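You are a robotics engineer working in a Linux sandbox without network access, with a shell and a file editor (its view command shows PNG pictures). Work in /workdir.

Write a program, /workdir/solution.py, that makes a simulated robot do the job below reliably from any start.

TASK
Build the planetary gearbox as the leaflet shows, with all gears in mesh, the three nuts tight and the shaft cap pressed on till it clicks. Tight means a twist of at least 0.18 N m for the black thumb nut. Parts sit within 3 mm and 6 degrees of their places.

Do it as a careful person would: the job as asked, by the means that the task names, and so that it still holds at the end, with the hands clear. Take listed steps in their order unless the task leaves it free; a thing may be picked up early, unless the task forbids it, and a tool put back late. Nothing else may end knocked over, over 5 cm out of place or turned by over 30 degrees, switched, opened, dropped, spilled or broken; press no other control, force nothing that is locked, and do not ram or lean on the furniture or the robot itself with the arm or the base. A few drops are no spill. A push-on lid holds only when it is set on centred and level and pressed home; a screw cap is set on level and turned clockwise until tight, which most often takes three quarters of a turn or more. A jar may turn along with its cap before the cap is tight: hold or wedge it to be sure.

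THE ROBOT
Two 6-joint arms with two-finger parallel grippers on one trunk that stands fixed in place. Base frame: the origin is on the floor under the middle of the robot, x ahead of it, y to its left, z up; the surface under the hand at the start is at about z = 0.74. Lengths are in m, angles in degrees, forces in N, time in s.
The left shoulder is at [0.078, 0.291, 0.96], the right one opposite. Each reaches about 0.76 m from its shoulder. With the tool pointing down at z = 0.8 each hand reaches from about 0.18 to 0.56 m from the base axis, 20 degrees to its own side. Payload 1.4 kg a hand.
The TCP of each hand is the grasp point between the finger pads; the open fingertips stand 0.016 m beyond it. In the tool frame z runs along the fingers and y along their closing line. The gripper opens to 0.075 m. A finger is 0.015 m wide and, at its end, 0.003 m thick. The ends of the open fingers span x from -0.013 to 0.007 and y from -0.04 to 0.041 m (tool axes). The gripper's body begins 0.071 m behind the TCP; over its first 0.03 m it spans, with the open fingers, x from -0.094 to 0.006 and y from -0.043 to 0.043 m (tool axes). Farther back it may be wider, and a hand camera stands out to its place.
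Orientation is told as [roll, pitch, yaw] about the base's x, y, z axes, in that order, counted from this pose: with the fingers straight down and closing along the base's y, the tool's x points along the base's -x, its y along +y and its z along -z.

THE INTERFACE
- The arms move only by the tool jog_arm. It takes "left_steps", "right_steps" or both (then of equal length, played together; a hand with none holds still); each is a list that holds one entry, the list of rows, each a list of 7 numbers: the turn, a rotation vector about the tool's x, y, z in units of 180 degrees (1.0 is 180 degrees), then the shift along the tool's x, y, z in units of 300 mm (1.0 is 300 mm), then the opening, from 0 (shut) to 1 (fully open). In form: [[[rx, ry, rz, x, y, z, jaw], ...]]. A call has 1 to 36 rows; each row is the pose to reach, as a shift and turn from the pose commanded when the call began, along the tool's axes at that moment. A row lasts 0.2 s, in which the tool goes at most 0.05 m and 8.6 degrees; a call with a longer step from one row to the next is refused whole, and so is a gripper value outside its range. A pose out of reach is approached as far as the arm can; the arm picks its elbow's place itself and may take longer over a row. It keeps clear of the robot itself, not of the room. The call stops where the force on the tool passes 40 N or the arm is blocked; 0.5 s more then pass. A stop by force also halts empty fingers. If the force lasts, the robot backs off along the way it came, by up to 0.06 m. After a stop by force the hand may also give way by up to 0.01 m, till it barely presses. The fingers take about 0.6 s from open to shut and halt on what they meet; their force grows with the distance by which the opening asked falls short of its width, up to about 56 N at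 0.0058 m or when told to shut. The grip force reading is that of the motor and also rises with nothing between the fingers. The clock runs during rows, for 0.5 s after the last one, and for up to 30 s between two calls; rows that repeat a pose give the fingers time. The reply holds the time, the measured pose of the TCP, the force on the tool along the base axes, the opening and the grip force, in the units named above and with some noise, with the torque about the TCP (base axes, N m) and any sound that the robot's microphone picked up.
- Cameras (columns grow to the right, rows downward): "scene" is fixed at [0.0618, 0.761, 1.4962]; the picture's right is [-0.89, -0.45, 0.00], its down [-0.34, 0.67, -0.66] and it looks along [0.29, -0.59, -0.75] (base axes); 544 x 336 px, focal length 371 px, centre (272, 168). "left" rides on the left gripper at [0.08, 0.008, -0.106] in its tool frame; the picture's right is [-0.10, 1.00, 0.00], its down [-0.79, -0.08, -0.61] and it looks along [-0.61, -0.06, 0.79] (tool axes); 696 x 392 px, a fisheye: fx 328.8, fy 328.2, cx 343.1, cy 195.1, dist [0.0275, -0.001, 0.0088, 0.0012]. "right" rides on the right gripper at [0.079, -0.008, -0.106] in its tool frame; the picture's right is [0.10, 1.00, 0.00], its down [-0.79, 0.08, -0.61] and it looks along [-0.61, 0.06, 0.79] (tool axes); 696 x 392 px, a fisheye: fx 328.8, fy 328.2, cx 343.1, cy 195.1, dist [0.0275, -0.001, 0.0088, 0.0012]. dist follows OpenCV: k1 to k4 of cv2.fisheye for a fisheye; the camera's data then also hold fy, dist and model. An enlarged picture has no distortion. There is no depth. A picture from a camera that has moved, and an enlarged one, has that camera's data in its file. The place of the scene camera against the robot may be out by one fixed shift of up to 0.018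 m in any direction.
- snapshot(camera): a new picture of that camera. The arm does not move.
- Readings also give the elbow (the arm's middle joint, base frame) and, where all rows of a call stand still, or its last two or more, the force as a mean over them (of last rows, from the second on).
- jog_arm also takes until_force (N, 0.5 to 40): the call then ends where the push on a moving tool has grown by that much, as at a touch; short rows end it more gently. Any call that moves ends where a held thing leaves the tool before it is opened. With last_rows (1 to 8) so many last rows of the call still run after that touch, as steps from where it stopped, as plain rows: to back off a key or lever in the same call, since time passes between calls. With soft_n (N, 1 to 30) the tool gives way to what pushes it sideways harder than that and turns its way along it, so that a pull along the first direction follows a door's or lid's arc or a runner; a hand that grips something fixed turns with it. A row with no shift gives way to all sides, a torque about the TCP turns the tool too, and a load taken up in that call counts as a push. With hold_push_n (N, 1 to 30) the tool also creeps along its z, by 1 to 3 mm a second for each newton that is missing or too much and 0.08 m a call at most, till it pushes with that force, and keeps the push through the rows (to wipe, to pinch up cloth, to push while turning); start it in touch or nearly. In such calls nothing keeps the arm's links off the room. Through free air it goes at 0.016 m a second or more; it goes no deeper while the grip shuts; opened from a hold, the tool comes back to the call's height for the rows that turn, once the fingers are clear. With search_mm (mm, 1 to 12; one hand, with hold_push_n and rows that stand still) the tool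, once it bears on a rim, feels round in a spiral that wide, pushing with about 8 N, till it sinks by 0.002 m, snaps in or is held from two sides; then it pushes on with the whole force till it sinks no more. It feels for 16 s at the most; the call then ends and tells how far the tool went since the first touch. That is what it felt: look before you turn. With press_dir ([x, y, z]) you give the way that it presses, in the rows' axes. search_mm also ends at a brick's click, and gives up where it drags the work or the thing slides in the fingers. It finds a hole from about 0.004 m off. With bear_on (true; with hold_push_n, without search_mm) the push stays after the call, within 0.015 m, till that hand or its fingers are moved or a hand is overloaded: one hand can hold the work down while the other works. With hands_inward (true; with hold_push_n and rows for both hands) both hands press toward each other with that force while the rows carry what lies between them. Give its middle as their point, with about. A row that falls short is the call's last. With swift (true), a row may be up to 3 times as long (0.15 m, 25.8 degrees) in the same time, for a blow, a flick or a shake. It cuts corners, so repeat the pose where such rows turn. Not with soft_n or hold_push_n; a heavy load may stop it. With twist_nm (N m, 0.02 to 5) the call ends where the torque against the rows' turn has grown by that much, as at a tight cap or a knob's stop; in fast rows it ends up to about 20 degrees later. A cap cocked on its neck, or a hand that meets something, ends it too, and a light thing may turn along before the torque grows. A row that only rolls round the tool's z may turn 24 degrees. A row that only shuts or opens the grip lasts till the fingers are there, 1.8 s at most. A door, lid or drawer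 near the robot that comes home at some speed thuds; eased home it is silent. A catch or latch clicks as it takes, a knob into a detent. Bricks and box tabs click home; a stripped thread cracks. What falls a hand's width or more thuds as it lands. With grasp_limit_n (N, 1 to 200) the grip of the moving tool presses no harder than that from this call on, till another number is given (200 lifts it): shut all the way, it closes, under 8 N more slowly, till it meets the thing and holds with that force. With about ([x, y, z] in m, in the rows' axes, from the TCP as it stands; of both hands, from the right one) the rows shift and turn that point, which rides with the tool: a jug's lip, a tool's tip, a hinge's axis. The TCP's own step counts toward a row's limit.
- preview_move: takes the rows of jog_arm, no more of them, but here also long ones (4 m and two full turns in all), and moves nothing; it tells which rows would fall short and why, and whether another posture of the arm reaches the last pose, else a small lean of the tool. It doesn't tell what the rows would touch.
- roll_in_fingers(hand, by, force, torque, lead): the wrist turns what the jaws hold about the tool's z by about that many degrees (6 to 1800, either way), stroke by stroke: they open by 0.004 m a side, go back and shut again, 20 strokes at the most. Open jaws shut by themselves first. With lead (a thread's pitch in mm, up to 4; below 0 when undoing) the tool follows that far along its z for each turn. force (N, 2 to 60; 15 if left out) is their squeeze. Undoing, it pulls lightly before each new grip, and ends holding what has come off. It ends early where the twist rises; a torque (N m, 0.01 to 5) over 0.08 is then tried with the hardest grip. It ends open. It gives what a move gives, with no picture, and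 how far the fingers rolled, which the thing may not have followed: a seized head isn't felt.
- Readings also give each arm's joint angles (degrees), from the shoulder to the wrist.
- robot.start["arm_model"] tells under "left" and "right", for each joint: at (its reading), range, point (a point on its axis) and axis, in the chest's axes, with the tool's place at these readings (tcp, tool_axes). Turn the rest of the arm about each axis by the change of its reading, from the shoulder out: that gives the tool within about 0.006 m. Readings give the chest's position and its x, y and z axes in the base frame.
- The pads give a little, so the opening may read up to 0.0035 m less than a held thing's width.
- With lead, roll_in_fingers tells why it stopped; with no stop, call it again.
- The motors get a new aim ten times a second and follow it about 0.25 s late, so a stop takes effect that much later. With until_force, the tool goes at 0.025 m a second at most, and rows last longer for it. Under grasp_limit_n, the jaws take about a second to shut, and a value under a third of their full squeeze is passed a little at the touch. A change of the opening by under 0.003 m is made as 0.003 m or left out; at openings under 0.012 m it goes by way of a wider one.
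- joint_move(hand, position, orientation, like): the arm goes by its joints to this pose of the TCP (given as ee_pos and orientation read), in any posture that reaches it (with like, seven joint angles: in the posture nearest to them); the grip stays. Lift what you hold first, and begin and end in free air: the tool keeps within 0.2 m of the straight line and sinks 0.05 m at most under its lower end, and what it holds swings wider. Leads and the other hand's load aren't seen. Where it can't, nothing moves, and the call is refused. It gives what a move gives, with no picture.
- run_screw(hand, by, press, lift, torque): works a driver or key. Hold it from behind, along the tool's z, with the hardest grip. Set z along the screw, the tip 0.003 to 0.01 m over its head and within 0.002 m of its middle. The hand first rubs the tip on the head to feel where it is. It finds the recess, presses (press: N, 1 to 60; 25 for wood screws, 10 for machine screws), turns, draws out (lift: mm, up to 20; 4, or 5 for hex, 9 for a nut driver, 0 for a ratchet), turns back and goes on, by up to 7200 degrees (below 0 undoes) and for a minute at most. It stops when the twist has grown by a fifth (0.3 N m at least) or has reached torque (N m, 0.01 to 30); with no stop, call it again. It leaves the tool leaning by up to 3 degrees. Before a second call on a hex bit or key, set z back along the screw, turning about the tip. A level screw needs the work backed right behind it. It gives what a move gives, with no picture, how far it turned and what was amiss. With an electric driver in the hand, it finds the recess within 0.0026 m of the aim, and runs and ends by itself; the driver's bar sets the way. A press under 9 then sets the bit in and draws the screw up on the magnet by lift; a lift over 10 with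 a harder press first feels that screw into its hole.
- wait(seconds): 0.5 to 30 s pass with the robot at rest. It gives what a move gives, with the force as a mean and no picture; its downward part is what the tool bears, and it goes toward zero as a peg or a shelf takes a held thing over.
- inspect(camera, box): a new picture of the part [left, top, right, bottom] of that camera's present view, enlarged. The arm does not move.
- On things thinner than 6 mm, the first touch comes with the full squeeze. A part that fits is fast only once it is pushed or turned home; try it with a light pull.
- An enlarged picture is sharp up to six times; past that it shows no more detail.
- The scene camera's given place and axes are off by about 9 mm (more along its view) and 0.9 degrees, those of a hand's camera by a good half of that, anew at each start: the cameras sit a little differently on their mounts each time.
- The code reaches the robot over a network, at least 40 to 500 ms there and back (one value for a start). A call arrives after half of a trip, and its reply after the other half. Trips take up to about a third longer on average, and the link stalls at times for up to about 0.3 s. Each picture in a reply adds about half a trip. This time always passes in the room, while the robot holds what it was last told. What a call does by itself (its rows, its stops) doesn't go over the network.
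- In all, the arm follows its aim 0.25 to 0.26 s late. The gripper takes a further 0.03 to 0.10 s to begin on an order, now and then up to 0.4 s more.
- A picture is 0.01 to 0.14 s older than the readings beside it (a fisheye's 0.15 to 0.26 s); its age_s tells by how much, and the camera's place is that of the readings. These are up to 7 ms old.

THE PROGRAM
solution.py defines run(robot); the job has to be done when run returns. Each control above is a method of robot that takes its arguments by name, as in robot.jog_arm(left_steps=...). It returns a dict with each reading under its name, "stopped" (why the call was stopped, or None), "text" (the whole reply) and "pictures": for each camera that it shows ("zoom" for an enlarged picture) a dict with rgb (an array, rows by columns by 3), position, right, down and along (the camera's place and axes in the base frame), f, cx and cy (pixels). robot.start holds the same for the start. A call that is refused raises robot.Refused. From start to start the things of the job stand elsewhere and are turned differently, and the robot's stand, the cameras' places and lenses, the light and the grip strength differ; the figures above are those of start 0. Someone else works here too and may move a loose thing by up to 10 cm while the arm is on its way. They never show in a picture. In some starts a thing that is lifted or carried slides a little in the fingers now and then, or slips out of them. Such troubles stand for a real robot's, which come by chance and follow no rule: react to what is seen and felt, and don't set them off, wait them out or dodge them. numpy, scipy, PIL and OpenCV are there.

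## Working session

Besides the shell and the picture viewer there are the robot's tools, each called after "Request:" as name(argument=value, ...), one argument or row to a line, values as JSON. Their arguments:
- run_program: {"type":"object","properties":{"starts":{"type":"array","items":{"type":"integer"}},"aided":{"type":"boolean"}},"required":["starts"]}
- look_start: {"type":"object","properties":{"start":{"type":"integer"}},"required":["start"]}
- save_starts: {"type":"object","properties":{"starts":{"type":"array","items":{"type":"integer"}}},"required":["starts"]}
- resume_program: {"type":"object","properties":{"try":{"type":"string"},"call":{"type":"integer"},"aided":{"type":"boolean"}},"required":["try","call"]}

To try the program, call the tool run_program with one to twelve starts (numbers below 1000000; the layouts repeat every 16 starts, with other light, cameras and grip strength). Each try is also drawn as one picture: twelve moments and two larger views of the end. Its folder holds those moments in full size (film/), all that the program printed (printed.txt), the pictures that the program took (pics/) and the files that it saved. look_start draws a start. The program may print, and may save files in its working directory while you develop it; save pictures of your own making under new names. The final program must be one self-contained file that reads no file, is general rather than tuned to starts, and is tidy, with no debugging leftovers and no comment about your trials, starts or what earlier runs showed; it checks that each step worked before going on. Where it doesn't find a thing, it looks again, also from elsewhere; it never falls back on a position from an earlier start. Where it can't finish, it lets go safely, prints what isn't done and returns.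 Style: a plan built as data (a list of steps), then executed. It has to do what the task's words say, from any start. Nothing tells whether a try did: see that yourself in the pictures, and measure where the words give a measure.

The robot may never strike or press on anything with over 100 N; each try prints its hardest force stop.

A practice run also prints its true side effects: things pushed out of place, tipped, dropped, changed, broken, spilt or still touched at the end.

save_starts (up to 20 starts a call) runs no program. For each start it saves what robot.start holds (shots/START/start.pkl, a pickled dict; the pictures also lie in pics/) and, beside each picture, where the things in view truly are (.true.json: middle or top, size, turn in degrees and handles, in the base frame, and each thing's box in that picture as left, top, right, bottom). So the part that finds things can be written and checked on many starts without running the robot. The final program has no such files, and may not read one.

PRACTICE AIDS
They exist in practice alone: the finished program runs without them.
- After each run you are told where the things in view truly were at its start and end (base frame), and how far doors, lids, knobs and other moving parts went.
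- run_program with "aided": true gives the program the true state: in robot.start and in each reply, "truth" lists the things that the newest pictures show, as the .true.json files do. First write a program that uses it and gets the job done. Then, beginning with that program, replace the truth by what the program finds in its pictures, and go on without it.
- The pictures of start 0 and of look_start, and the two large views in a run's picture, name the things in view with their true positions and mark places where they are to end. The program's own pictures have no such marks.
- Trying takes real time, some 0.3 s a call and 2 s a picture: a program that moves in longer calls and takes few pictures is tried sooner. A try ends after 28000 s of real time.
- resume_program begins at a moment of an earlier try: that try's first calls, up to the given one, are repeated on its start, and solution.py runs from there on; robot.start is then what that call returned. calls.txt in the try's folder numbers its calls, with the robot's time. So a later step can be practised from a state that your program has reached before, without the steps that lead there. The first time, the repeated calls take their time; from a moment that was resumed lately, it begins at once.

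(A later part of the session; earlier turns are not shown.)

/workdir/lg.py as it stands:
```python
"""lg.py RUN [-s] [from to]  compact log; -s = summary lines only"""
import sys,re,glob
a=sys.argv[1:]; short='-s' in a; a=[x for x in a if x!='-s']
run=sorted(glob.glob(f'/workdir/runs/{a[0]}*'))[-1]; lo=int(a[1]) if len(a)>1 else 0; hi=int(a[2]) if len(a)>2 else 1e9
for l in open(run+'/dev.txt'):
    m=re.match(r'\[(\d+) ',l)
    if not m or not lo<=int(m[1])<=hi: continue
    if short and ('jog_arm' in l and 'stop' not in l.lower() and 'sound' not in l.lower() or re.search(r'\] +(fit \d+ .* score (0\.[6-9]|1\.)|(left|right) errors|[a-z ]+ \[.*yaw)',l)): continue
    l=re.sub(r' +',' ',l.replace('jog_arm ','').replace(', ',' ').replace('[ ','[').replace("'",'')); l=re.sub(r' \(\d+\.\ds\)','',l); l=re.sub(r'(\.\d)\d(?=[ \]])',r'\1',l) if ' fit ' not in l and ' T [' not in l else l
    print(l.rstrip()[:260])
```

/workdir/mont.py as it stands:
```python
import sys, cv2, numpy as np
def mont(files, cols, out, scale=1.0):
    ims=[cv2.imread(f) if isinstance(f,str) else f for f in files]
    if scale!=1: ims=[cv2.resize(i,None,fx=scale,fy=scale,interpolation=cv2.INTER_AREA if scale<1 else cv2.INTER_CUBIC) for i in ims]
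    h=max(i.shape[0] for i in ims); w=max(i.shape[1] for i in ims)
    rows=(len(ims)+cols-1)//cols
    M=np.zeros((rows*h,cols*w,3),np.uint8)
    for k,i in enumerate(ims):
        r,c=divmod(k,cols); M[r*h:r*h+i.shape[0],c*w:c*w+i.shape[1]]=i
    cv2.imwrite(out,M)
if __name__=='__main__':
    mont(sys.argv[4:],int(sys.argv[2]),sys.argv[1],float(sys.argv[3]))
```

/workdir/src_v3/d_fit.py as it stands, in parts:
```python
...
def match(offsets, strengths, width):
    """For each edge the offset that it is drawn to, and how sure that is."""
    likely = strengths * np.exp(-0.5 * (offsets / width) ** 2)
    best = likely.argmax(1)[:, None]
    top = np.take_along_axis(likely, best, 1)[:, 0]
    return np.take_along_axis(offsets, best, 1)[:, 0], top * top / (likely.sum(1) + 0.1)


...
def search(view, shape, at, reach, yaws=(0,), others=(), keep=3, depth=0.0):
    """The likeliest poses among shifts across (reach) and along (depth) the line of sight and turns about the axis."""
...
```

View /workdir/v/m.png

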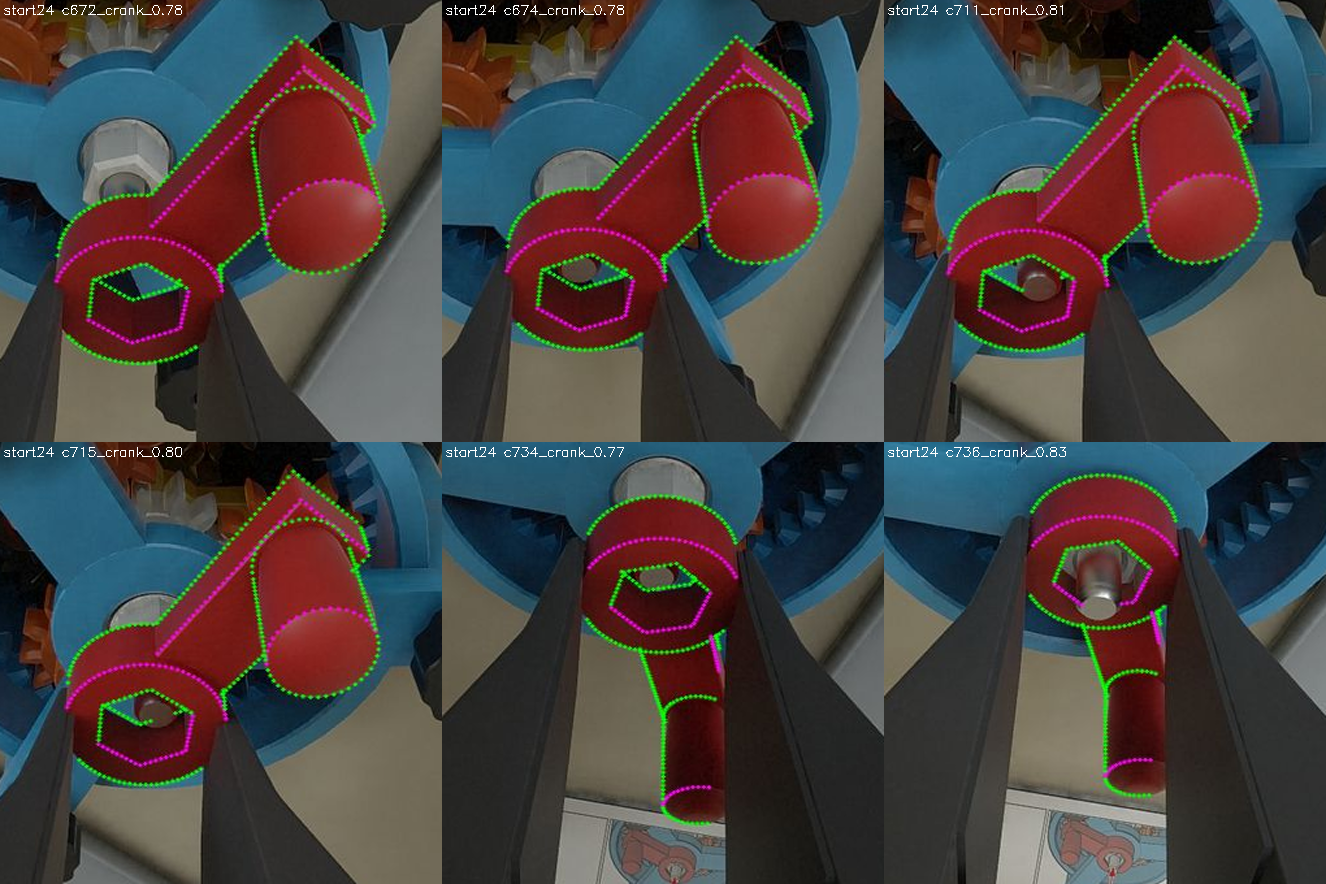

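```bash
cd /workdir && python - <<'E'
import cv2,glob
from mont import mont
ims=[]
for n in ('0383','0384','0386','0441','0442','0443'):
    f=glob.glob(f'runs/033_start24/fits/{n}*')[0]; im=cv2.imread(f); print(f,im.shape)
    ims.append(cv2.resize(im[200:460,220:480],None,fx=1.75,fy=1.75,interpolation=cv2.INTER_CUBIC))
mont(ims,3,'v/m.png')
E
```

```text
runs/033_start24/fits/0383_c674_base_0.77.jpg (696, 696, 3)
runs/033_start24/fits/0384_c674_sun_0.65.jpg (696, 696, 3)
runs/033_start24/fits/0386_c674_crank_0.78.jpg (696, 696, 3)
runs/033_start24/fits/0441_c715_base_0.73.jpg (696, 696, 3)
runs/033_start24/fits/0442_c715_sun_0.76.jpg (696, 696, 3)
runs/033_start24/fits/0443_c715_crank_0.80.jpg (696, 696, 3)
```

View /workdir/v/m.png

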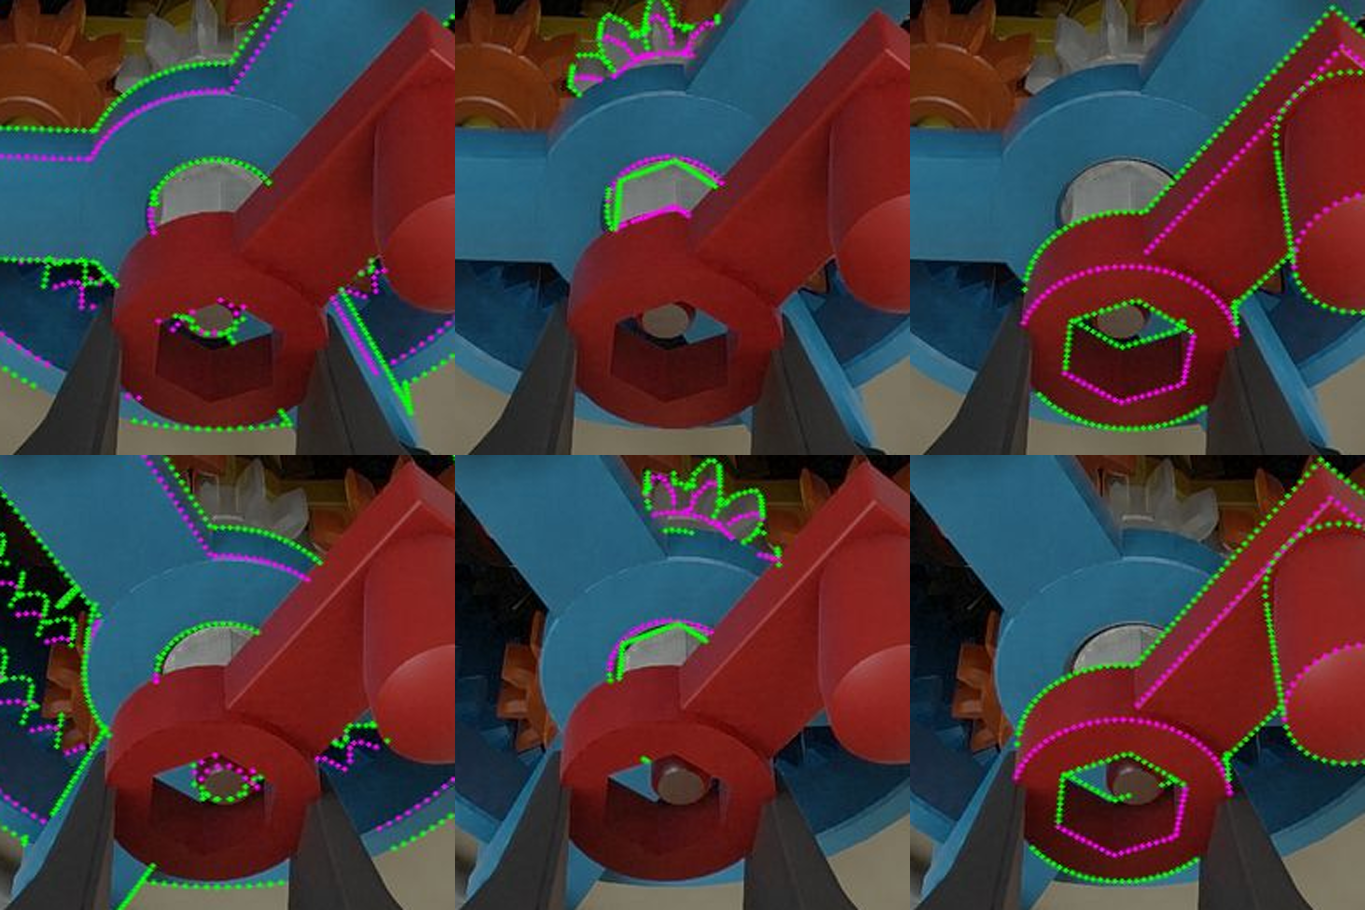

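```bash
cd /workdir; cat > t25.py <<'E'
import re,glob,sys,numpy as np
np.set_printoptions(precision=1,suppress=True)
pat=sys.argv[2]
for run in sorted(glob.glob(f'runs/{sys.argv[1]}*')):
    step='';miss=None;F=None;first=True
    for l in open(run+'/dev.txt'):
        if ' STEP ' in l: step=l.split('STEP')[1].strip(); hop=0
        m=re.search(r'\] miss \[(.*)\]',l)
        if m: miss=np.array(m[1].split(),float); first=True
        m=re.search(r'jog_arm.*\] (\[.*\]) F (\[.*?\])',l)
        if m: F=np.array(eval(m[2])); ori=eval(m[1])
        m=re.match(r'\[(\d+) .*\] lower (\S+) \[(.*)\]',l)
        if m and re.search(pat,step) and (first or len(sys.argv)>3):
            d=np.array(m[3].split(),float); first=False
            print(run[-7:],m[1],step[:22],'h%.0f'%float(m[2]),'BLOCK' if d[2]>=3 else '     ','miss',miss[[0,1,2,5]],'low',d[[0,1,2,5]],'F',F[2],'ori',np.round(ori))
E
python t25.py 033 crank; python t25.py 033 'lower planet'
```

```text
start23 695 23 the crank h3       miss [-0.8 -0.7  1.7  0. ] low [ 0.2  0.5  0.8 -0.1] F 1.0 ori [ -1. -10. -94.]
start24 675 23 the crank h3 BLOCK miss [ 0.4 -0.9  1.9  0.1] low [ 0.3 -0.1  6.8  0. ] F 13.0 ori [ 4. -9. -0.]
start24 678 23 the crank h3 BLOCK miss [ 0.1 -0.3  0.8 -0.2] low [ 0.4  1.1  6.4 -0.1] F 12.2 ori [  4. -10.   0.]
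start24 683 23 the crank h3 BLOCK miss [-0.9 -0.4  0.8 -0.3] low [ 1.4  1.3  6.5 -0.1] F 12.9 ori [  4. -10.   0.]
start24 690 23 the crank h3 BLOCK miss [ 0.6  0.2 -0.9  0.2] low [-2.   0.   6.5 -0.1] F 12.3 ori [  4.  -8. -30.]
start24 697 23 the crank h3 BLOCK miss [ 0.2 -0.8  0.4  0.4] low [ 0.7 -0.9  6.2 -0.2] F 12.5 ori [  2.  -6. -62.]
start24 704 23 the crank h3 BLOCK miss [ 0.2  0.2 -1.1  0.2] low [-1.5  1.4  6.1 -0.1] F 11.6 ori [  2.  -6. -63.]
start24 707 23 the crank h3 BLOCK miss [ 0.2 -0.1  1.2  0.2] low [ 2.4  1.9  5.9 -0. ] F 12.1 ori [  2.  -6. -63.]
start24 716 23 the crank h3 BLOCK miss [-0.5  0.5  0.2  0.1] low [-3.9  0.1  5.7 -0.2] F 12.6 ori [  2.  -6. -64.]
start24 735 23 the crank 1 h3       miss [ 0.8 -0.2  0.8 -0.7] low [ 0.8 -0.   0.8 -0.4] F -0.3 ori [  4. -12.  11.]
start26 645 23 the crank h3       miss [-0.3  0.3  0.4 -0. ] low [-0.2  0.7  0.6  0. ] F 1.4 ori [  0. -27.  -9.]
start27 688 23 the crank h3       miss [ 0.  -0.5 -0.6  0.7] low [ 0.4 -1.  -0.3  0.1] F 1.1 ori [ -0. -12.  50.]
start28 633 23 the crank h3       miss [-0.2  0.2 -0.6 -0.8] low [ 1.  -0.3 -0.7 -0.4] F 1.4 ori [ 1. -7. 48.]
start29 676 23 the crank h3       miss [-0.2  0.3 -1.4 -0.6] low [-0.6 -0.6 -1.1  0.2] F 0.7 ori [  1. -21.  97.]
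start34 929 23 the crank h3 BLOCK miss [-0.1  1.2 -0.6 -1.1] low [ 0.7  0.6  5.5 -0.3] F 11.6 ori [  3. -12. -22.]
start34 934 23 the crank h3 BLOCK miss [ 0.  -0.3  0.7  0.6] low [ 0.7 -0.1  6.2  0.1] F 11.6 ori [  1. -12. -21.]
start34 937 23 the crank h3 BLOCK miss [-0.6 -0.1  1.8  0.1] low [ 1.7 -0.8  5.8 -0.1] F 12.3 ori [  0. -12. -21.]
start34 942 23 the crank h3 BLOCK miss [-0.8 -0.  -0.  -0.2] low [-0.1  1.9  6.1 -0.3] F 12.7 ori [  0. -12. -21.]
start34 947 23 the crank h3 BLOCK miss [-0.8  0.2  0.1 -0.2] low [-1.2 -1.   6.4 -0.2] F 9.2 ori [  1. -12. -21.]
start34 952 23 the crank h3 BLOCK miss [-0.1  0.3 -1.1 -0.2] low [ 2.2  0.8  6.  -0.2] F 11.1 ori [  0. -12. -21.]
start34 955 23 the crank h3 BLOCK miss [ 0.7  0.4  1.2 -0.3] low [ 2.  -2.2  6.6  0.2] F 10.6 ori [  1. -12. -20.]
start34 965 23 the crank h3 BLOCK miss [ 0.4  0.2 -1.2 -0.1] low [-2.1  2.8  7.  -0.1] F 12.8 ori [ -1. -13.   8.]
start34 987 23 the crank 1 h3 BLOCK miss [-0.2 -1.2 -0.2  0.1] low [ 0.5 -0.8  5.8  0.2] F 11.2 ori [  1. -14.   8.]
start34 992 23 the crank 1 h3       miss [ 0.9 -0.6  0.1 -0.3] low [ 0.7  0.3  0.1 -0.1] F 1.6 ori [ -1. -14.   8.]
start36 623 23 the crank h3       miss [-1.  -0.2  2.4 -0.3] low [ 0.7 -0.6 -0.4 -0.4] F 1.1 ori [  1. -22.  11.]
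start37 683 23 the crank 4 h3       miss [ 0.5  0.3 -0.5 -0.5] low [-0.9  0.9 -1.2 -0. ] F 2.1 ori [  1. -11. -90.]
start23 186 7 a lower planet h10       miss [ 0.4 -0.4  3.1  0. ] low [1.  0.1 1.7 0.1] F -0.3 ori [ -1.  -9. -45.]
start23 206 8 a lower planet h10 BLOCK miss [-3.6 -0.4 -1.   0.1] low [-3.2 -2.1  4.9  0. ] F 18.1 ori [ -3.  -9. -92.]
start23 216 8 a lower planet h10 BLOCK miss [-2.2 -2.8  0.   0.1] low [-2.7 -1.7  5.   0.2] F 17.4 ori [ -3. -10. -92.]
start23 225 8 a lower planet h10 BLOCK miss [-1.4  0.4  0.6 -0.1] low [-3.3  0.3  4.9 -0. ] F 13.6 ori [ -3. -10. -92.]
start23 235 8 a lower planet h10 BLOCK miss [-3.8 -0.1  1.1  0.3] low [-3.2 -2.5  5.   0.1] F 21.2 ori [ -3. -10. -92.]
start23 240 8 a lower planet h10 BLOCK miss [ 0.6 -0.7 -0.9 -0.6] low [-4.4 -3.6  4.2  0.1] F 10.1 ori [ -5. -10. -90.]
start23 245 8 a lower planet h10 BLOCK miss [-0.4 -1.   2.   1. ] low [-6.3 -4.3  3.1  0.1] F 8.2 ori [ -6. -10. -90.]
start23 255 8 a lower planet h10 BLOCK miss [-3.8 -3.7  0.6  0.1] low [-4.2  1.6  3.9 -0.2] F 18.7 ori [ -6. -10. -91.]
start23 281 8 a lower planet 1 h10       miss [-0.3  0.9 -0.9 -0.1] low [ 1.4 -0.4 -1.6 -0.2] F 0.9 ori [  -2.  -10. -111.]
start23 298 9 a lower planet h10       miss [0.8 0.1 0.5 0.1] low [ 0.5 -0.1 -1.   0.1] F 0.7 ori [-0. -8. 12.]
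start24 220 7 a lower planet h10       miss [-0.5 -0.9  0.1 -0.1] low [ 0.1  0.4  0.7 -0.1] F 1.8 ori [  4.  -9. -12.]
start24 238 8 a lower planet h10       miss [ 0.4 -0.4 -0.  -0.8] low [-1.6  0.8 -0.  -0.2] F 0.9 ori [ -1.  -8. -70.]
start24 276 9 a lower planet 1 h10       miss [ 0.9 -0.2  0.4 -0. ] low [-1.1 -0.3  0.1 -0.1] F 1.4 ori [  4. -12.  48.]
start26 205 7 a lower planet h10       miss [ 0.4  0.6 -0.4 -0.1] low [-2.   0.1 -1.4 -0.2] F 0.9 ori [   1.  -17. -129.]
start26 226 8 a lower planet h10       miss [0.2 0.9 0.8 0.2] low [-1.4  0.2 -1.3  0.3] F 0.4 ori [  1. -20. 113.]
start26 246 9 a lower planet h10       miss [ 0.9 -0.4  1.1  0.1] low [ 1.5 -0.  -0.4  0.2] F 2.8 ori [  2. -18.  -8.]
start27 196 7 a lower planet h10       miss [-0.1 -0.  -0.1  0.1] low [-0.3  0.3 -0.5  0.1] F 0.9 ori [   2.  -10. -135.]
start27 219 8 a lower planet h10       miss [ 1.9 -0.7 -0.6 -0. ] low [ 2.2 -1.  -0.6 -0.1] F 1.3 ori [  0.  -9. -13.]
start27 241 9 a lower planet h10       miss [ 0.2  0.4 -0.2  0.1] low [ 1.2 -2.7 -0.5  0.1] F 0.9 ori [ -1. -10. 105.]
start28 186 7 a lower planet h10       miss [-0.1  0.8 -0.2 -0. ] low [-0.1 -1.3 -0.7 -0.1] F 0.7 ori [ 5. -8. 90.]
start28 204 8 a lower planet h10       miss [ 0.8 -0.6  1.   0.1] low [ 0.5 -0.8 -0.9  0. ] F 0.2 ori [  -2.   -8. -132.]
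start28 221 9 a lower planet h10       miss [0.3 0.  1.2 0.2] low [-0.3  0.1  0.5  0.1] F 1.7 ori [  3. -18. -26.]
start29 197 7 a lower planet h10       miss [-0.3 -0.3  2.2 -0. ] low [-0.2 -0.3  0.5 -0. ] F 0.8 ori [ -1. -12. -60.]
start29 215 8 a lower planet h10       miss [ 0.1  0.1  0.1 -0.1] low [ 0.5 -1.4 -1.1 -0.1] F 0.6 ori [   1.  -21. -118.]
start29 237 9 a lower planet h10 BLOCK miss [-2.5  3.3  2.7  0.3] low [-0.6 -3.8  4.9 -0. ] F 18.0 ori [  1. -14.  16.]
start29 247 9 a lower planet h10       miss [-1.4 -1.4 -0.5 -0.1] low [-1.6  0.7  1.6  0.1] F 3.1 ori [  1. -13.  17.]
start34 452 7 a lower planet 2 h10       miss [-0.9 -0.1 -1.1  0.2] low [ 0.5  1.8 -1.1  0.1] F 1.0 ori [ -4. -10. 113.]
start34 493 8 a lower planet 1 h10       miss [-0.9 -0.5  2.8  0.1] low [-0.7  1.  -0.   0.1] F 1.1 ori [   3.  -10. -125.]
start34 508 9 a lower planet h10       miss [ 0.1 -0.3  2.6  0.1] low [ 0.7 -0.3 -0.6  0.2] F 1.1 ori [ -3. -11.  -4.]
start36 179 7 a lower planet h10       miss [-0.5 -0.6  1.9  0.3] low [-0.   0.8 -0.2  0.3] F 1.7 ori [ 3. -8. 14.]
start36 196 8 a lower planet h10       miss [-0.2 -0.7 -0.1  0.1] low [-0.1 -0.5 -1.8  0.2] F 1.7 ori [  0. -16. -45.]
start36 217 9 a lower planet h10       miss [-1.   0.5  0.5  0.3] low [ 0.5 -1.3 -1.2 -0.1] F 0.3 ori [ -1. -12.  60.]
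start37 202 7 a lower planet h10       miss [0.2 0.2 3.9 0.1] low [ 0.2 -0.1 -0.2  0.1] F 1.1 ori [ -0. -12.  10.]
start37 219 8 a lower planet h10       miss [ 0.3 -0.2 -0.2 -0. ] low [-1.6 -0.1  0.1 -0.2] F 1.8 ori [ -1. -21.  69.]
start37 237 9 a lower planet h10       miss [-0.2 -0.8  0.2  0.2] low [0.2 0.2 0.2 0.1] F 1.8 ori [  1. -20. -53.]
```

```bash
cd /workdir && python lg.py 033_start23 193 217 | grep -vE ' crept|colour|errors|yaw [-0-9.]+ \[' | cut -c1-165;  python lg.py 033_start29 228 238 | grep -vE ' crept|colour|errors|yaw [-0-9.]+ \[' | cut -c1-165
```

```text
[193 438s] fit 147 l planet score 0.80 n 537 d [-0.22 -0.58 1.1 -0.17 -0.02 0.12] at [328.37 -27.71 743.66] yaw -12.9
[194 442s] left 8 {until_force: 30} [327.6 -31.2 776.3] [-1.3 -10.8 -85.8] F [-0.6 -0.1 0.7] T [0.07 -0.02 -0.03] gap 30.8 0.1
[194 442s] lag [0.8 -0.7 1.2] [-0.0 -0.1 0.0]
[195 443s] left 1 [327.8 -31. 776.5] [-1.3 -10.8 -85.8] F [-0.2 0.4 2.8] T [-0.02 -0.01 -0.01] gap 14.6 54.4
[196 447s] left 13 [330.3 -29.2 893.6] [-1.3 -10.7 -85.7] F [-0.9 -0.6 -1.3] T [-0.06 -0.01 0.0] gap 14.6 54.2
[196 447s] lag [1.5 -0.6 -2. ] [0.1 0.0 0.1 ]
[197 450s] left 13 [369.8 237.4 891. ] [-1.1 -10.0 -91.9] F [3.8 -0.8 0.1] T [0.06 -0.05 -0.01] gap 14.6 54.7
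[197 450s] lag [-0.8 -0.2 -0.8] [0.3 -0.2 0.2]
[198 450s] fit 148 l base score 0.82 n 1504 d [0.21 -0.35 0.09 -0.08 0. -0.11] at [361.48 210.08 739.49] yaw 13.4
[198 450s] fit 149 l red carrier score 0.71 n 591 d [0.19 0.11 0.4 -0.07 0.39 0.13] at [361.53 210.06 753.86] yaw -45.0
[198 450s] fit 150 l planet score 0.73 n 390 d [0.24 -0.23 0.45 -0.33 -0.57 -0.13] at [368.07 239.61 861.6 ] yaw -19.1
[198 450s] miss [-2.1 0.3 75.0 0.0 -0.7 0.1]
[199 455s] left 12 [369.2 238.4 818.1] [-2.5 -9.6 -91.7] F [-0.6 0.0 0.5] T [0.05 0.06 0.01] gap 14.6 53.9
[199 455s] lag [-2.0 1.7 2.1] [0.2 0.6 0.0]
[200 455s] fit 151 l base score 0.83 n 1350 d [0.44 0.71 -0.24 -0.08 -0.01 0.14] at [361.65 211.05 739.13] yaw 13.6
[200 455s] fit 152 l red carrier score 0.62 n 177 d [0.11 0.22 0.41 -0.17 0.26 -0.11] at [361.78 210.46 753.82] yaw -45.1
[200 455s] fit 153 l red carrier score 0.43 n 173 d [-0.8 -0.08 -0.1 0.09 -0.15 3.68] at [360.93 210.9 753.32] yaw -41.3
[200 455s] fit 154 l planet score 0.76 n 392 d [-0.01 0.12 0.22 -0.21 -0.24 0.04] at [366.89 240.96 789.39] yaw -19.2
[200 455s] miss [-3.3 0.7 2.7 -0.1 0.3 0.0]
[201 459s] left 6 [368.7 237. 815.6] [-3.3 -9.6 -91.7] F [-0.8 0.7 1.6] T [-0.01 0.05 -0.06] gap 14.6 53.6
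[201 459s] lag [-3. -0.3 -0.1] [0.0 1.2 -0.0]
[202 459s] fit 155 l base score 0.83 n 1340 d [-0.32 -0.93 -0.33 -0.09 -0.04 -0.14] at [361.5 209.64 739. ] yaw 13.4
[202 459s] fit 156 l red carrier score 0.61 n 154 d [0.1 0.1 0.3 -0.09 0.16 0.12] at [361.76 209.89 753.72] yaw -45.0
[202 459s] fit 157 l red carrier score 0.63 n 153 d [0.11 0.09 0.3 -0.09 0.16 0.1 ] at [361.76 209.88 753.72] yaw -45.0
[202 459s] fit 158 l planet score 0.74 n 384 d [-0.01 0.08 0.15 -0.12 -0.11 0.03] at [366.15 240.03 786.57] yaw -19.2
[202 459s] miss [-3.9 0.0 -0.0 -0.3 0.9 -0.0]
[203 462s] left 4 [369. 236.1 814.5] [-3.0 -9.6 -91.8] F [-3.6 0.6 -0.4] T [-0.05 -0.14 -0.08] gap 14.6 54.6
[204 462s] fit 159 l base score 0.84 n 1337 d [0.23 -0.28 0.07 -0.09 -0.08 -0.07] at [361.89 209.92 739.37] yaw 13.4
[204 462s] fit 160 l red carrier score 0.64 n 151 d [0.02 0.12 0.32 -0.11 0.17 -0.05] at [361.87 209.82 753.76] yaw -45.1
[204 462s] fit 161 l red carrier score 0.65 n 152 d [0.02 0.12 0.31 -0.11 0.17 -0.07] at [361.87 209.81 753.76] yaw -45.2
[204 462s] fit 162 l planet score 0.73 n 386 d [-0.01 0.01 0.05 -0.04 -0.13 -0. ] at [366.44 239.32 785.59] yaw -19.3
[204 462s] miss [-3.6 -0.3 -0.9 -0.3 0.6 0.0]
[205 465s] left 4 [369.1 235.6 814.8] [-2.8 -9.2 -91.9] F [0.6 0.4 -0.4] T [-0.01 0.02 -0.06] gap 14.6 54.0
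[206 468s] left 9 {until_force: 28} [368.5 235. 807.6] [-2.9 -9.2 -91.8] F [-2.5 0.5 18.1] T [-0.08 -0.06 -0.13] gap 14.6 54.0
[206 468s] lag [-3.4 -0.9 5.9] [0.3 0.6 0.0]
[206 468s] lower 10.0 [-3.2 -2.0 4.8 0.0 0.7 0.0]
[207 470s] left 6 [369. 234. 815.3] [-2.7 -9.3 -91.9] F [-1.5 0.4 -2.4] T [0.0 -0.16 -0.1] gap 14.6 53.8
[207 470s] lag [-2.9 -2.0 -1.3] [0.2 0.4 -0.0]
[208 470s] fit 163 l base score 0.81 n 1350 d [0.54 -0.66 0.35 -0.12 -0.13 -0.03] at [362.4 209.52 739.65] yaw 13.4
[208 470s] fit 164 l red carrier score 0.68 n 195 d [-0.47 -0.25 -0.04 0.09 -0.19 -0.05] at [361.43 209.67 753.45] yaw -45.2
[208 470s] fit 165 l planet score 0.75 n 389 d [-0. -0.05 -0.04 -0.06 -0.01 0.04] at [366.49 237.24 786.49] yaw -19.2
[208 470s] miss [-2.7 -2.1 -0.0 0.0 0.6 0.1]
[209 473s] left 4 [369.4 235.1 815.4] [-2.7 -9.5 -92.1] F [-0.2 -0.7 -1.7] T [0.06 -0.03 -0.03] gap 14.6 54.1
[210 473s] fit 166 l base score 0.81 n 1333 d [0.65 1.41 -0.13 -0.08 0. 0.24] at [361.94 211.44 739.18] yaw 13.6
[210 473s] fit 167 l red carrier score 0.64 n 190 d [-0.43 -0.07 -0.19 0.12 -0.19 -0.06] at [361.44 210.79 753.3 ] yaw -45.1
[210 473s] fit 168 l red carrier score 0.37 n 182 d [0.81 0.15 0.21 -0.05 0.19 -5.36] at [362.48 210.06 753.69] yaw -50.4
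[210 473s] fit 169 l planet score 0.73 n 392 d [-0.01 -0.08 -0.09 -0.02 -0.05 0.01] at [366.67 238.02 786.17] yaw -19.6
[210 473s] miss [-2.3 -2.3 -0.2 -0.2 0.5 -0.3]
[211 476s] left 4 [369.3 235.3 815.8] [-2.6 -9.6 -91.9] F [-0.9 -1.1 -0.6] T [-0.01 0.0 -0.09] gap 14.6 54.1
[212 476s] fit 170 l base score 0.80 n 1348 d [0.43 0.1 0.12 -0.03 -0.05 0.03] at [362.06 211.12 739.41] yaw 13.5
[212 476s] fit 171 l red carrier score 0.70 n 206 d [-0.31 -0.04 -0.07 0.08 -0.13 0.02] at [361.47 210.99 753.41] yaw -45.1
[212 476s] fit 172 l planet score 0.75 n 392 d [-0. -0.08 -0.08 -0.01 -0. 0.02] at [366.58 238.08 786.85] yaw -19.3
[212 476s] miss [-2.3 -2.4 0.4 -0.3 0.5 -0.0]
[213 479s] left 4 [370. 236.1 815.7] [-2.7 -9.9 -91.7] F [-4.3 -1.2 -0.3] T [0.11 -0.08 -0.1] gap 14.6 54.1
[214 479s] fit 173 l base score 0.80 n 1336 d [0.99 0.53 -0.15 -0.01 -0.01 0.08] at [362.54 211.85 739.14] yaw 13.6
[214 479s] fit 174 l red carrier score 0.71 n 211 d [-0.24 0.04 -0.24 0.06 -0.09 0.01] at [361.91 211.55 753.23] yaw -45.0
[214 479s] fit 175 l planet score 0.74 n 389 d [0.01 -0.08 -0.05 -0.04 0. 0.04] at [366.96 238.3 786.48] yaw -19.1
[214 479s] miss [-2.2 -2.8 0.0 -0.7 0.4 0.0]
[215 482s] left 4 [370.4 236.5 815.9] [-2.6 -9.9 -91.6] F [-4.8 -0.8 -0.2] T [0.07 -0.15 -0.1] gap 14.6 54.1
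[216 484s] left 9 {until_force: 28} [369.5 237.5 807.6] [-2.8 -9.5 -91.5] F [-7.0 0.3 17.4] T [-0.13 -0.19 -0.19] gap 14.6 53.7
[216 484s] lag [-2.8 -0.7 6.1 ] [-0.0 0.8 0.2 ]
[216 484s] lower 10.0 [-2.7 -1.7 5. -0.3 0.7 0.2]
[217 486s] left 6 [370.5 237.7 815. ] [-2.5 -9.4 -91.6] F [-2.7 -0.5 -3.4] T [0.03 -0.09 -0.11] gap 14.6 53.8
[217 486s] lag [-1.8 -0.6 -1.5] [0.0 0.5 0.1]
[228 451s] right 16 [338.4 79.8 898.8] [1.0 -9.2 15.4] F [-3.4 -3.6 -0.7] T [0.0 -0.03 -0.05] gap 14.5 54.3
[228 451s] lag [1.1 0.3 0.8] [0.0 -0.1 -0.4 ]
[229 451s] fit 171 r base score 0.78 n 1537 d [0.32 0.47 0.54 0.06 0.15 0.06] at [372.21 84.09 739.68] yaw -4.9
[229 451s] fit 172 r red carrier score 0.70 n 447 d [0.13 0.01 -0.22 0. -0.08 -0.06] at [371.92 84.03 752.87] yaw 66.4
[229 451s] fit 173 r planet score 0.70 n 385 d [-0.29 1.07 0.14 -0.69 0.24 -0.72] at [341.57 80.69 863.06] yaw 91.2
[229 451s] miss [0.3 0.7 76.7 -0.7 0.2 -1.1]
[230 455s] right 12 [335.7 78.3 825.8] [1.1 -7.9 16.4] F [2.1 2.9 5.9] T [-0.11 0.04 -0.05] gap 14.5 53.7
[230 455s] lag [-2.6 -2.9 3.3] [-0.5 0.4 -0.0]
[231 455s] fit 174 r base score 0.68 n 1271 d [0.18 -0.19 -0.28 0.03 0.01 -0.07] at [372.22 83.56 738.84] yaw -4.9
[231 455s] fit 175 r red carrier score 0.58 n 100 d [-0. 0.13 -0.08 0. 0.01 -0.12] at [371.83 83.95 752.95] yaw 66.2
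[231 455s] fit 176 r red carrier score 0.49 n 116 d [-0.06 0.09 0.75 -0.05 0.05 0.69] at [371.85 83.88 753.78] yaw 67.0
[231 455s] fit 177 r planet score 0.71 n 385 d [-0.17 0.5 0.6 -0.25 0.02 0.01] at [338.87 77.68 790.31] yaw 92.3
[231 455s] miss [-2.6 3.2 3.8 0.3 0.4 0.0]
[232 458s] right 6 [335.8 78.9 824.4] [1.2 -7.5 16.4] F [2.0 2.4 9.3] T [-0.19 0.08 -0.03] gap 14.5 54.4
[232 458s] lag [-2.9 -2.4 2.5] [-0.5 0.6 0.1]
[233 458s] fit 178 r base score 0.67 n 1262 d [-0.51 0.1 -0.41 0. -0.04 0.04] at [371.65 83.9 738.66] yaw -4.9
[233 458s] fit 179 r red carrier score 0.61 n 99 d [-0.02 0.17 -0.15 0. 0. 0.05] at [371.64 84.07 752.83] yaw 66.3
[233 458s] fit 180 r red carrier score 0.58 n 100 d [-0.04 0.14 -0.13 -0. 0.01 -0. ] at [371.66 84.04 752.85] yaw 66.3
[233 458s] fit 181 r planet score 0.71 n 383 d [-0.14 0.48 0.48 0.13 0.12 -0. ] at [339.03 77.94 789.47] yaw 92.3
[233 458s] miss [-2.5 2.8 3.0 0.8 0.5 -0.0]
[234 462s] right 6 [336.1 79.9 823. ] [1.5 -8.0 16.5] F [-1.7 -1.2 10.8] T [-0.07 0.2 -0.03] gap 14.5 54.1
[234 462s] lag [-2.2 -1.6 1.7] [-0.1 0.3 0.1]
[235 462s] fit 182 r base score 0.66 n 1257 d [-0.65 0.63 -0.23 -0.01 -0.04 0.12] at [371.4 84.57 738.79] yaw -4.8
[235 462s] fit 183 r base score 0.67 n 1257 d [-0.61 0.66 -0.34 0.01 -0.05 0.15] at [371.44 84.6 738.68] yaw -4.7
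[235 462s] fit 184 r red carrier score 0.60 n 103 d [-0.01 0.18 -0.1 -0. 0.02 -0.15] at [371.45 84.49 752.83] yaw 66.2
[235 462s] fit 185 r red carrier score 0.62 n 103 d [-0. 0.18 -0.11 -0. 0.02 -0.14] at [371.45 84.5 752.82] yaw 66.2
[235 462s] fit 186 r planet score 0.61 n 382 d [-0.2 0.75 0.68 0.16 0.18 0.07] at [339.72 78.9 788.68] yaw 92.5
[235 462s] fit 187 r planet score 0.72 n 379 d [-0.51 1.79 0.7 4.3 1.21 0.16] at [338.7 78.54 788.7 ] yaw 92.6
[235 462s] miss [-2.5 3.3 2.7 4.7 1.3 0.3]
[236 467s] right 6 [341.5 82.4 815.4] [1.4 -13.7 16.1] F [4.2 5.4 3.0] T [0.01 0.06 -0.04] gap 14.5 53.8
[236 467s] lag [3.9 0.2 -4.8] [-0.0 -0.8 -0.0]
[237 469s] right 9 {until_force: 28} [341. 81.9 812.2] [1.3 -13.6 16.1] F [-2.9 -5.1 18.0] T [0.04 0.02 -0.12] gap 14.5 54.4
[237 469s] lag [3.5 -0.5 5.8] [-0.1 -0.8 -0.0]
[237 469s] lower 10.0 [-0.5 -3.7 4.9 -0.7 0.2 -0.0]
[238 471s] right 6 [341.6 82.5 815.6] [1.5 -13.8 16.1] F [1.1 -0.6 0.4] T [-0.02 0.06 -0.01] gap 14.5 53.4
[238 471s] lag [4.0 0.3 -5.7] [0.0 -0.9 0.0]
```

```bash
cd /workdir && python lg.py 033_start34 | grep -E ' sun score|STEP (15|16|23)' | cut -c1-130 | awk 'NR<=26 || NR>58'; python lg.py 033_start34 915 935 | grep -E 'crank|base|lower' | cut -c1-130
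```

```text
[65 127s] fit 54 l sun score 0.19 n 558 d [-9.95 8.39 -4.87 0.06 0.05 -31.15] at [485.97 -41.91 737.63] yaw -31.1
[69 136s] fit 57 r sun score 0.11 n 424 d [-11.23 3.67 -0.06 -0.03 0.01 29.16] at [665.38 -49.14 742.44] yaw 29.2
[70 136s] fit 58 r sun score 0.08 n 633 d [20.34 -11.74 4.3 -0.03 -0.03 -9.49] at [615.45 -346.8 746.8 ] yaw -9.5
[87 170s] fit 63 r sun score 0.20 n 633 d [21.54 -4.75 0.59 -0.2 -0.09 -6.54] at [546.18 -51.3 743.09] yaw -6.5
[91 178s] fit 66 r sun score 0.08 n 640 d [28.09 4.29 3.16 0.01 -0.08 -8.29] at [626.62 -330.24 745.66] yaw -8.3
[95 186s] fit 67 l sun score 0.36 n 637 d [-23.18 -0.86 -15.08 -0.31 0.11 -18.68] at [577.33 -16.9 727.42] yaw -18.7
[96 186s] fit 68 l sun score 0.28 n 632 d [-19.53 23.87 3.25 0.32 -0.1 -4.9 ] at [690.1 114.04 745.75] yaw -4.9
[100 195s] fit 69 r sun score 0.11 n 487 d [1.8 14.37 -0.73 0.44 0.09 1.78] at [598.06 -315.37 741.77] yaw 1.8
[605 1439s] STEP 15 the sun gear
[608 1443s] fit 280 l sun score 0.15 n 463 d [10.99 5.11 0.47 -0.01 0.03 -23.49] at [543.24 -14.68 742.97] yaw -23.5
[612 1452s] fit 281 r sun score 0.09 n 636 d [25.96 -8.12 3.02 -0.01 -0.05 -13.87] at [619.6 -345.98 745.52] yaw -13.9
[619 1465s] fit 282 r sun score 0.82 n 481 d [-6.83 -3.08 2.41 -0.05 0.25 -0.18] at [232.53 -268.2 744.91] yaw -0.2
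[619 1465s] fit 283 r sun score 0.82 n 481 d [-0. -0. 2.43 -0.05 0.25 0. ] at [232.52 -268.2 744.93] yaw -0.2
[621 1470s] fit 284 r sun score 0.81 n 663 d [-0.66 0.13 0.36 0.01 0.16 -0.05] at [232.29 -267.97 744.07] yaw -0.2
[627 1485s] fit 286 r sun score 0.80 n 495 d [-0.37 -0.37 0.18 -0.22 0.04 -0.03] at [331.12 104.97 860.51] yaw 157.0
[630 1489s] fit 288 r sun score 0.81 n 495 d [-0.31 -0.06 0.49 -0.05 -0.02 0.03] at [330.47 107.13 855.93] yaw 157.3
[633 1493s] fit 290 r sun score 0.80 n 495 d [-0.28 -0.06 0.48 -0.06 0.01 0.02] at [329.22 108.68 851.97] yaw 157.4
[636 1497s] fit 292 r sun score 0.80 n 495 d [-0.26 -0.06 0.46 -0.07 -0. 0.02] at [329.75 109.71 855.13] yaw 157.4
[639 1501s] fit 294 r sun score 0.81 n 495 d [-0.25 -0.08 0.4 -0.1 0.02 -0.02] at [329.37 108.78 841.5 ] yaw 157.3
[644 1510s] fit 296 r sun score 0.77 n 605 d [-0.41 -0.14 0.62 0.03 -0.06 0.42] at [329.44 108.76 791.81] yaw 157.6
[644 1510s] STEP 16 the bridge
[915 2236s] STEP 23 the crank
[922 2253s] fit 382 r sun score 0.73 n 331 d [0.52 0.57 1.34 0.05 -0.04 1.06] at [327.49 114.77 792.37] yaw 158.1
[924 2258s] fit 385 r sun score 0.57 n 216 d [0.15 0.04 0.17 0.09 0.51 0.6 ] at [328.25 114.83 791.23] yaw 158.6
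[924 2258s] fit 386 r sun score 0.65 n 219 d [ 0.11 0.13 0.08 -0.15 0.2 -29.86] at [328.25 114.74 791.13] yaw 128.2
[926 2262s] fit 389 r sun score 0.56 n 287 d [0.48 -0.06 0.24 0.34 0.48 1.33] at [327.7 115.79 791.26] yaw 129.6
[984 2395s] fit 458 r sun score 0.66 n 214 d [0.01 -0.33 -0.43 0.05 0.5 0.41] at [327.42 116.26 790.31] yaw 158.9
[984 2395s] fit 459 r sun score 0.66 n 214 d [0.01 -0.35 -0.44 0.03 0.5 0.5 ] at [327.43 116.28 790.3 ] yaw 159.0
[986 2399s] fit 462 r sun score 0.63 n 184 d [-0.14 -0.19 -0.32 0.04 0.28 -0.03] at [327.44 116.11 790.44] yaw 158.8
[986 2399s] fit 463 r sun score 0.64 n 183 d [-0.16 -0.24 -0.4 0.04 0.35 0.02] at [327.48 116.15 790.36] yaw 158.9
[989 2405s] fit 466 r sun score 0.60 n 227 d [0.04 -0.03 -0.12 0.04 0.12 -0.21] at [327.21 116.08 790.63] yaw 158.6
[989 2405s] fit 467 r sun score 0.62 n 214 d [0.09 -0.07 -0.06 0.03 0.25 0.1 ] at [327.17 116.14 790.69] yaw 158.9
[991 2410s] fit 471 r sun score 0.65 n 189 d [-0.15 -0.27 -0.49 0.09 0.49 0.28] at [327.51 116.04 790.26] yaw 158.9
[991 2410s] fit 472 r sun score 0.65 n 189 d [-0.15 -0.29 -0.51 0.08 0.49 0.36] at [327.52 116.06 790.24] yaw 159.0
[993 2414s] fit 475 r sun score 0.65 n 196 d [0.13 0.19 -0.24 -0.3 -0.08 0.22] at [327.18 115.79 790.51] yaw 159.1
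[993 2414s] fit 476 r sun score 0.69 n 173 d [-0.07 -0.17 -0.75 -0.22 0.23 0.59] at [327.5 116.06 790. ] yaw 159.4
[997 2421s] fit 479 r sun score 0.73 n 241 d [0.44 0.86 1.31 -0.11 -0.75 -0.49] at [326.89 114.97 792.03] yaw 158.5
[915 2236s] STEP 23 the crank
[917 2242s] fit 380 r crank score 0.83 n 412 d [0.46 -0.32 0.19 -0.01 0.04 -0.01] at [427.39 -58.7 742.55] yaw -69.7
[922 2253s] fit 381 r base score 0.72 n 1601 d [0.66 -0.23 0.62 0. -0.18 -0.15] at [328.65 115.09 739.67] yaw -6.2
[922 2253s] fit 383 r crank score 0.84 n 285 d [-0.29 0.66 0.85 -0.22 0.48 -0.74] at [327.9 116.33 864.98] yaw -113.3
[924 2258s] fit 384 r base score 0.72 n 1512 d [0.93 -0.91 0.27 -0.03 -0.14 -0.11] at [328.93 114.26 739.31] yaw -6.3
[924 2258s] fit 387 r crank score 0.85 n 285 d [0.07 -0.07 0.25 -0.02 0.1 -0. ] at [328.52 115.47 843.49] yaw -112.2
[926 2262s] fit 388 r base score 0.72 n 1364 d [-1.69 1.47 0.16 0.05 -0.05 0.15] at [326.77 116.54 739.2 ] yaw -6.1
[926 2262s] fit 391 r crank score 0.85 n 284 d [-0.08 0.02 0.01 0.05 0.13 0.06] at [329.27 114.35 842.77] yaw -141.4
[928 2266s] fit 392 r base score 0.73 n 1353 d [-0.13 0.18 0.41 0.04 -0.04 -0.01] at [327.76 115.8 739.44] yaw -6.2
[928 2266s] fit 395 r crank score 0.84 n 284 d [-0.05 0.02 -0. 0. 0.05 0.04] at [328.76 115.02 842.27] yaw -140.7
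[929 2270s] lower 3.0 [0.7 0.6 5.4 0.0 0.1 -0.2]
[931 2272s] fit 396 r base score 0.72 n 1343 d [-0.23 -0.16 0.2 0.02 -0.03 0.01] at [327.6 115.6 739.22] yaw -6.2
[931 2272s] fit 399 r crank score 0.48 n 280 d [-0.71 0.23 -0.15 -0.05 -0.13 -0.07] at [329.04 115.89 842.47] yaw -139.8
[931 2272s] fit 400 r crank score 0.85 n 281 d [-0.93 -0.18 1.67 -1. 2.3 -0.03] at [328.93 116.34 844.29] yaw -139.8
[933 2277s] fit 401 r base score 0.73 n 1344 d [0.08 -0.35 0.37 0.03 -0.03 -0.05] at [327.85 115.43 739.4 ] yaw -6.2
[933 2277s] fit 404 r crank score 0.86 n 278 d [0.05 0. -0.02 0.02 -0.05 -0.01] at [327.68 116.11 843.46] yaw -139.7
[934 2281s] lower 3.0 [0.7 -0.0 6.2 -0.2 -0.0 0.0]
```

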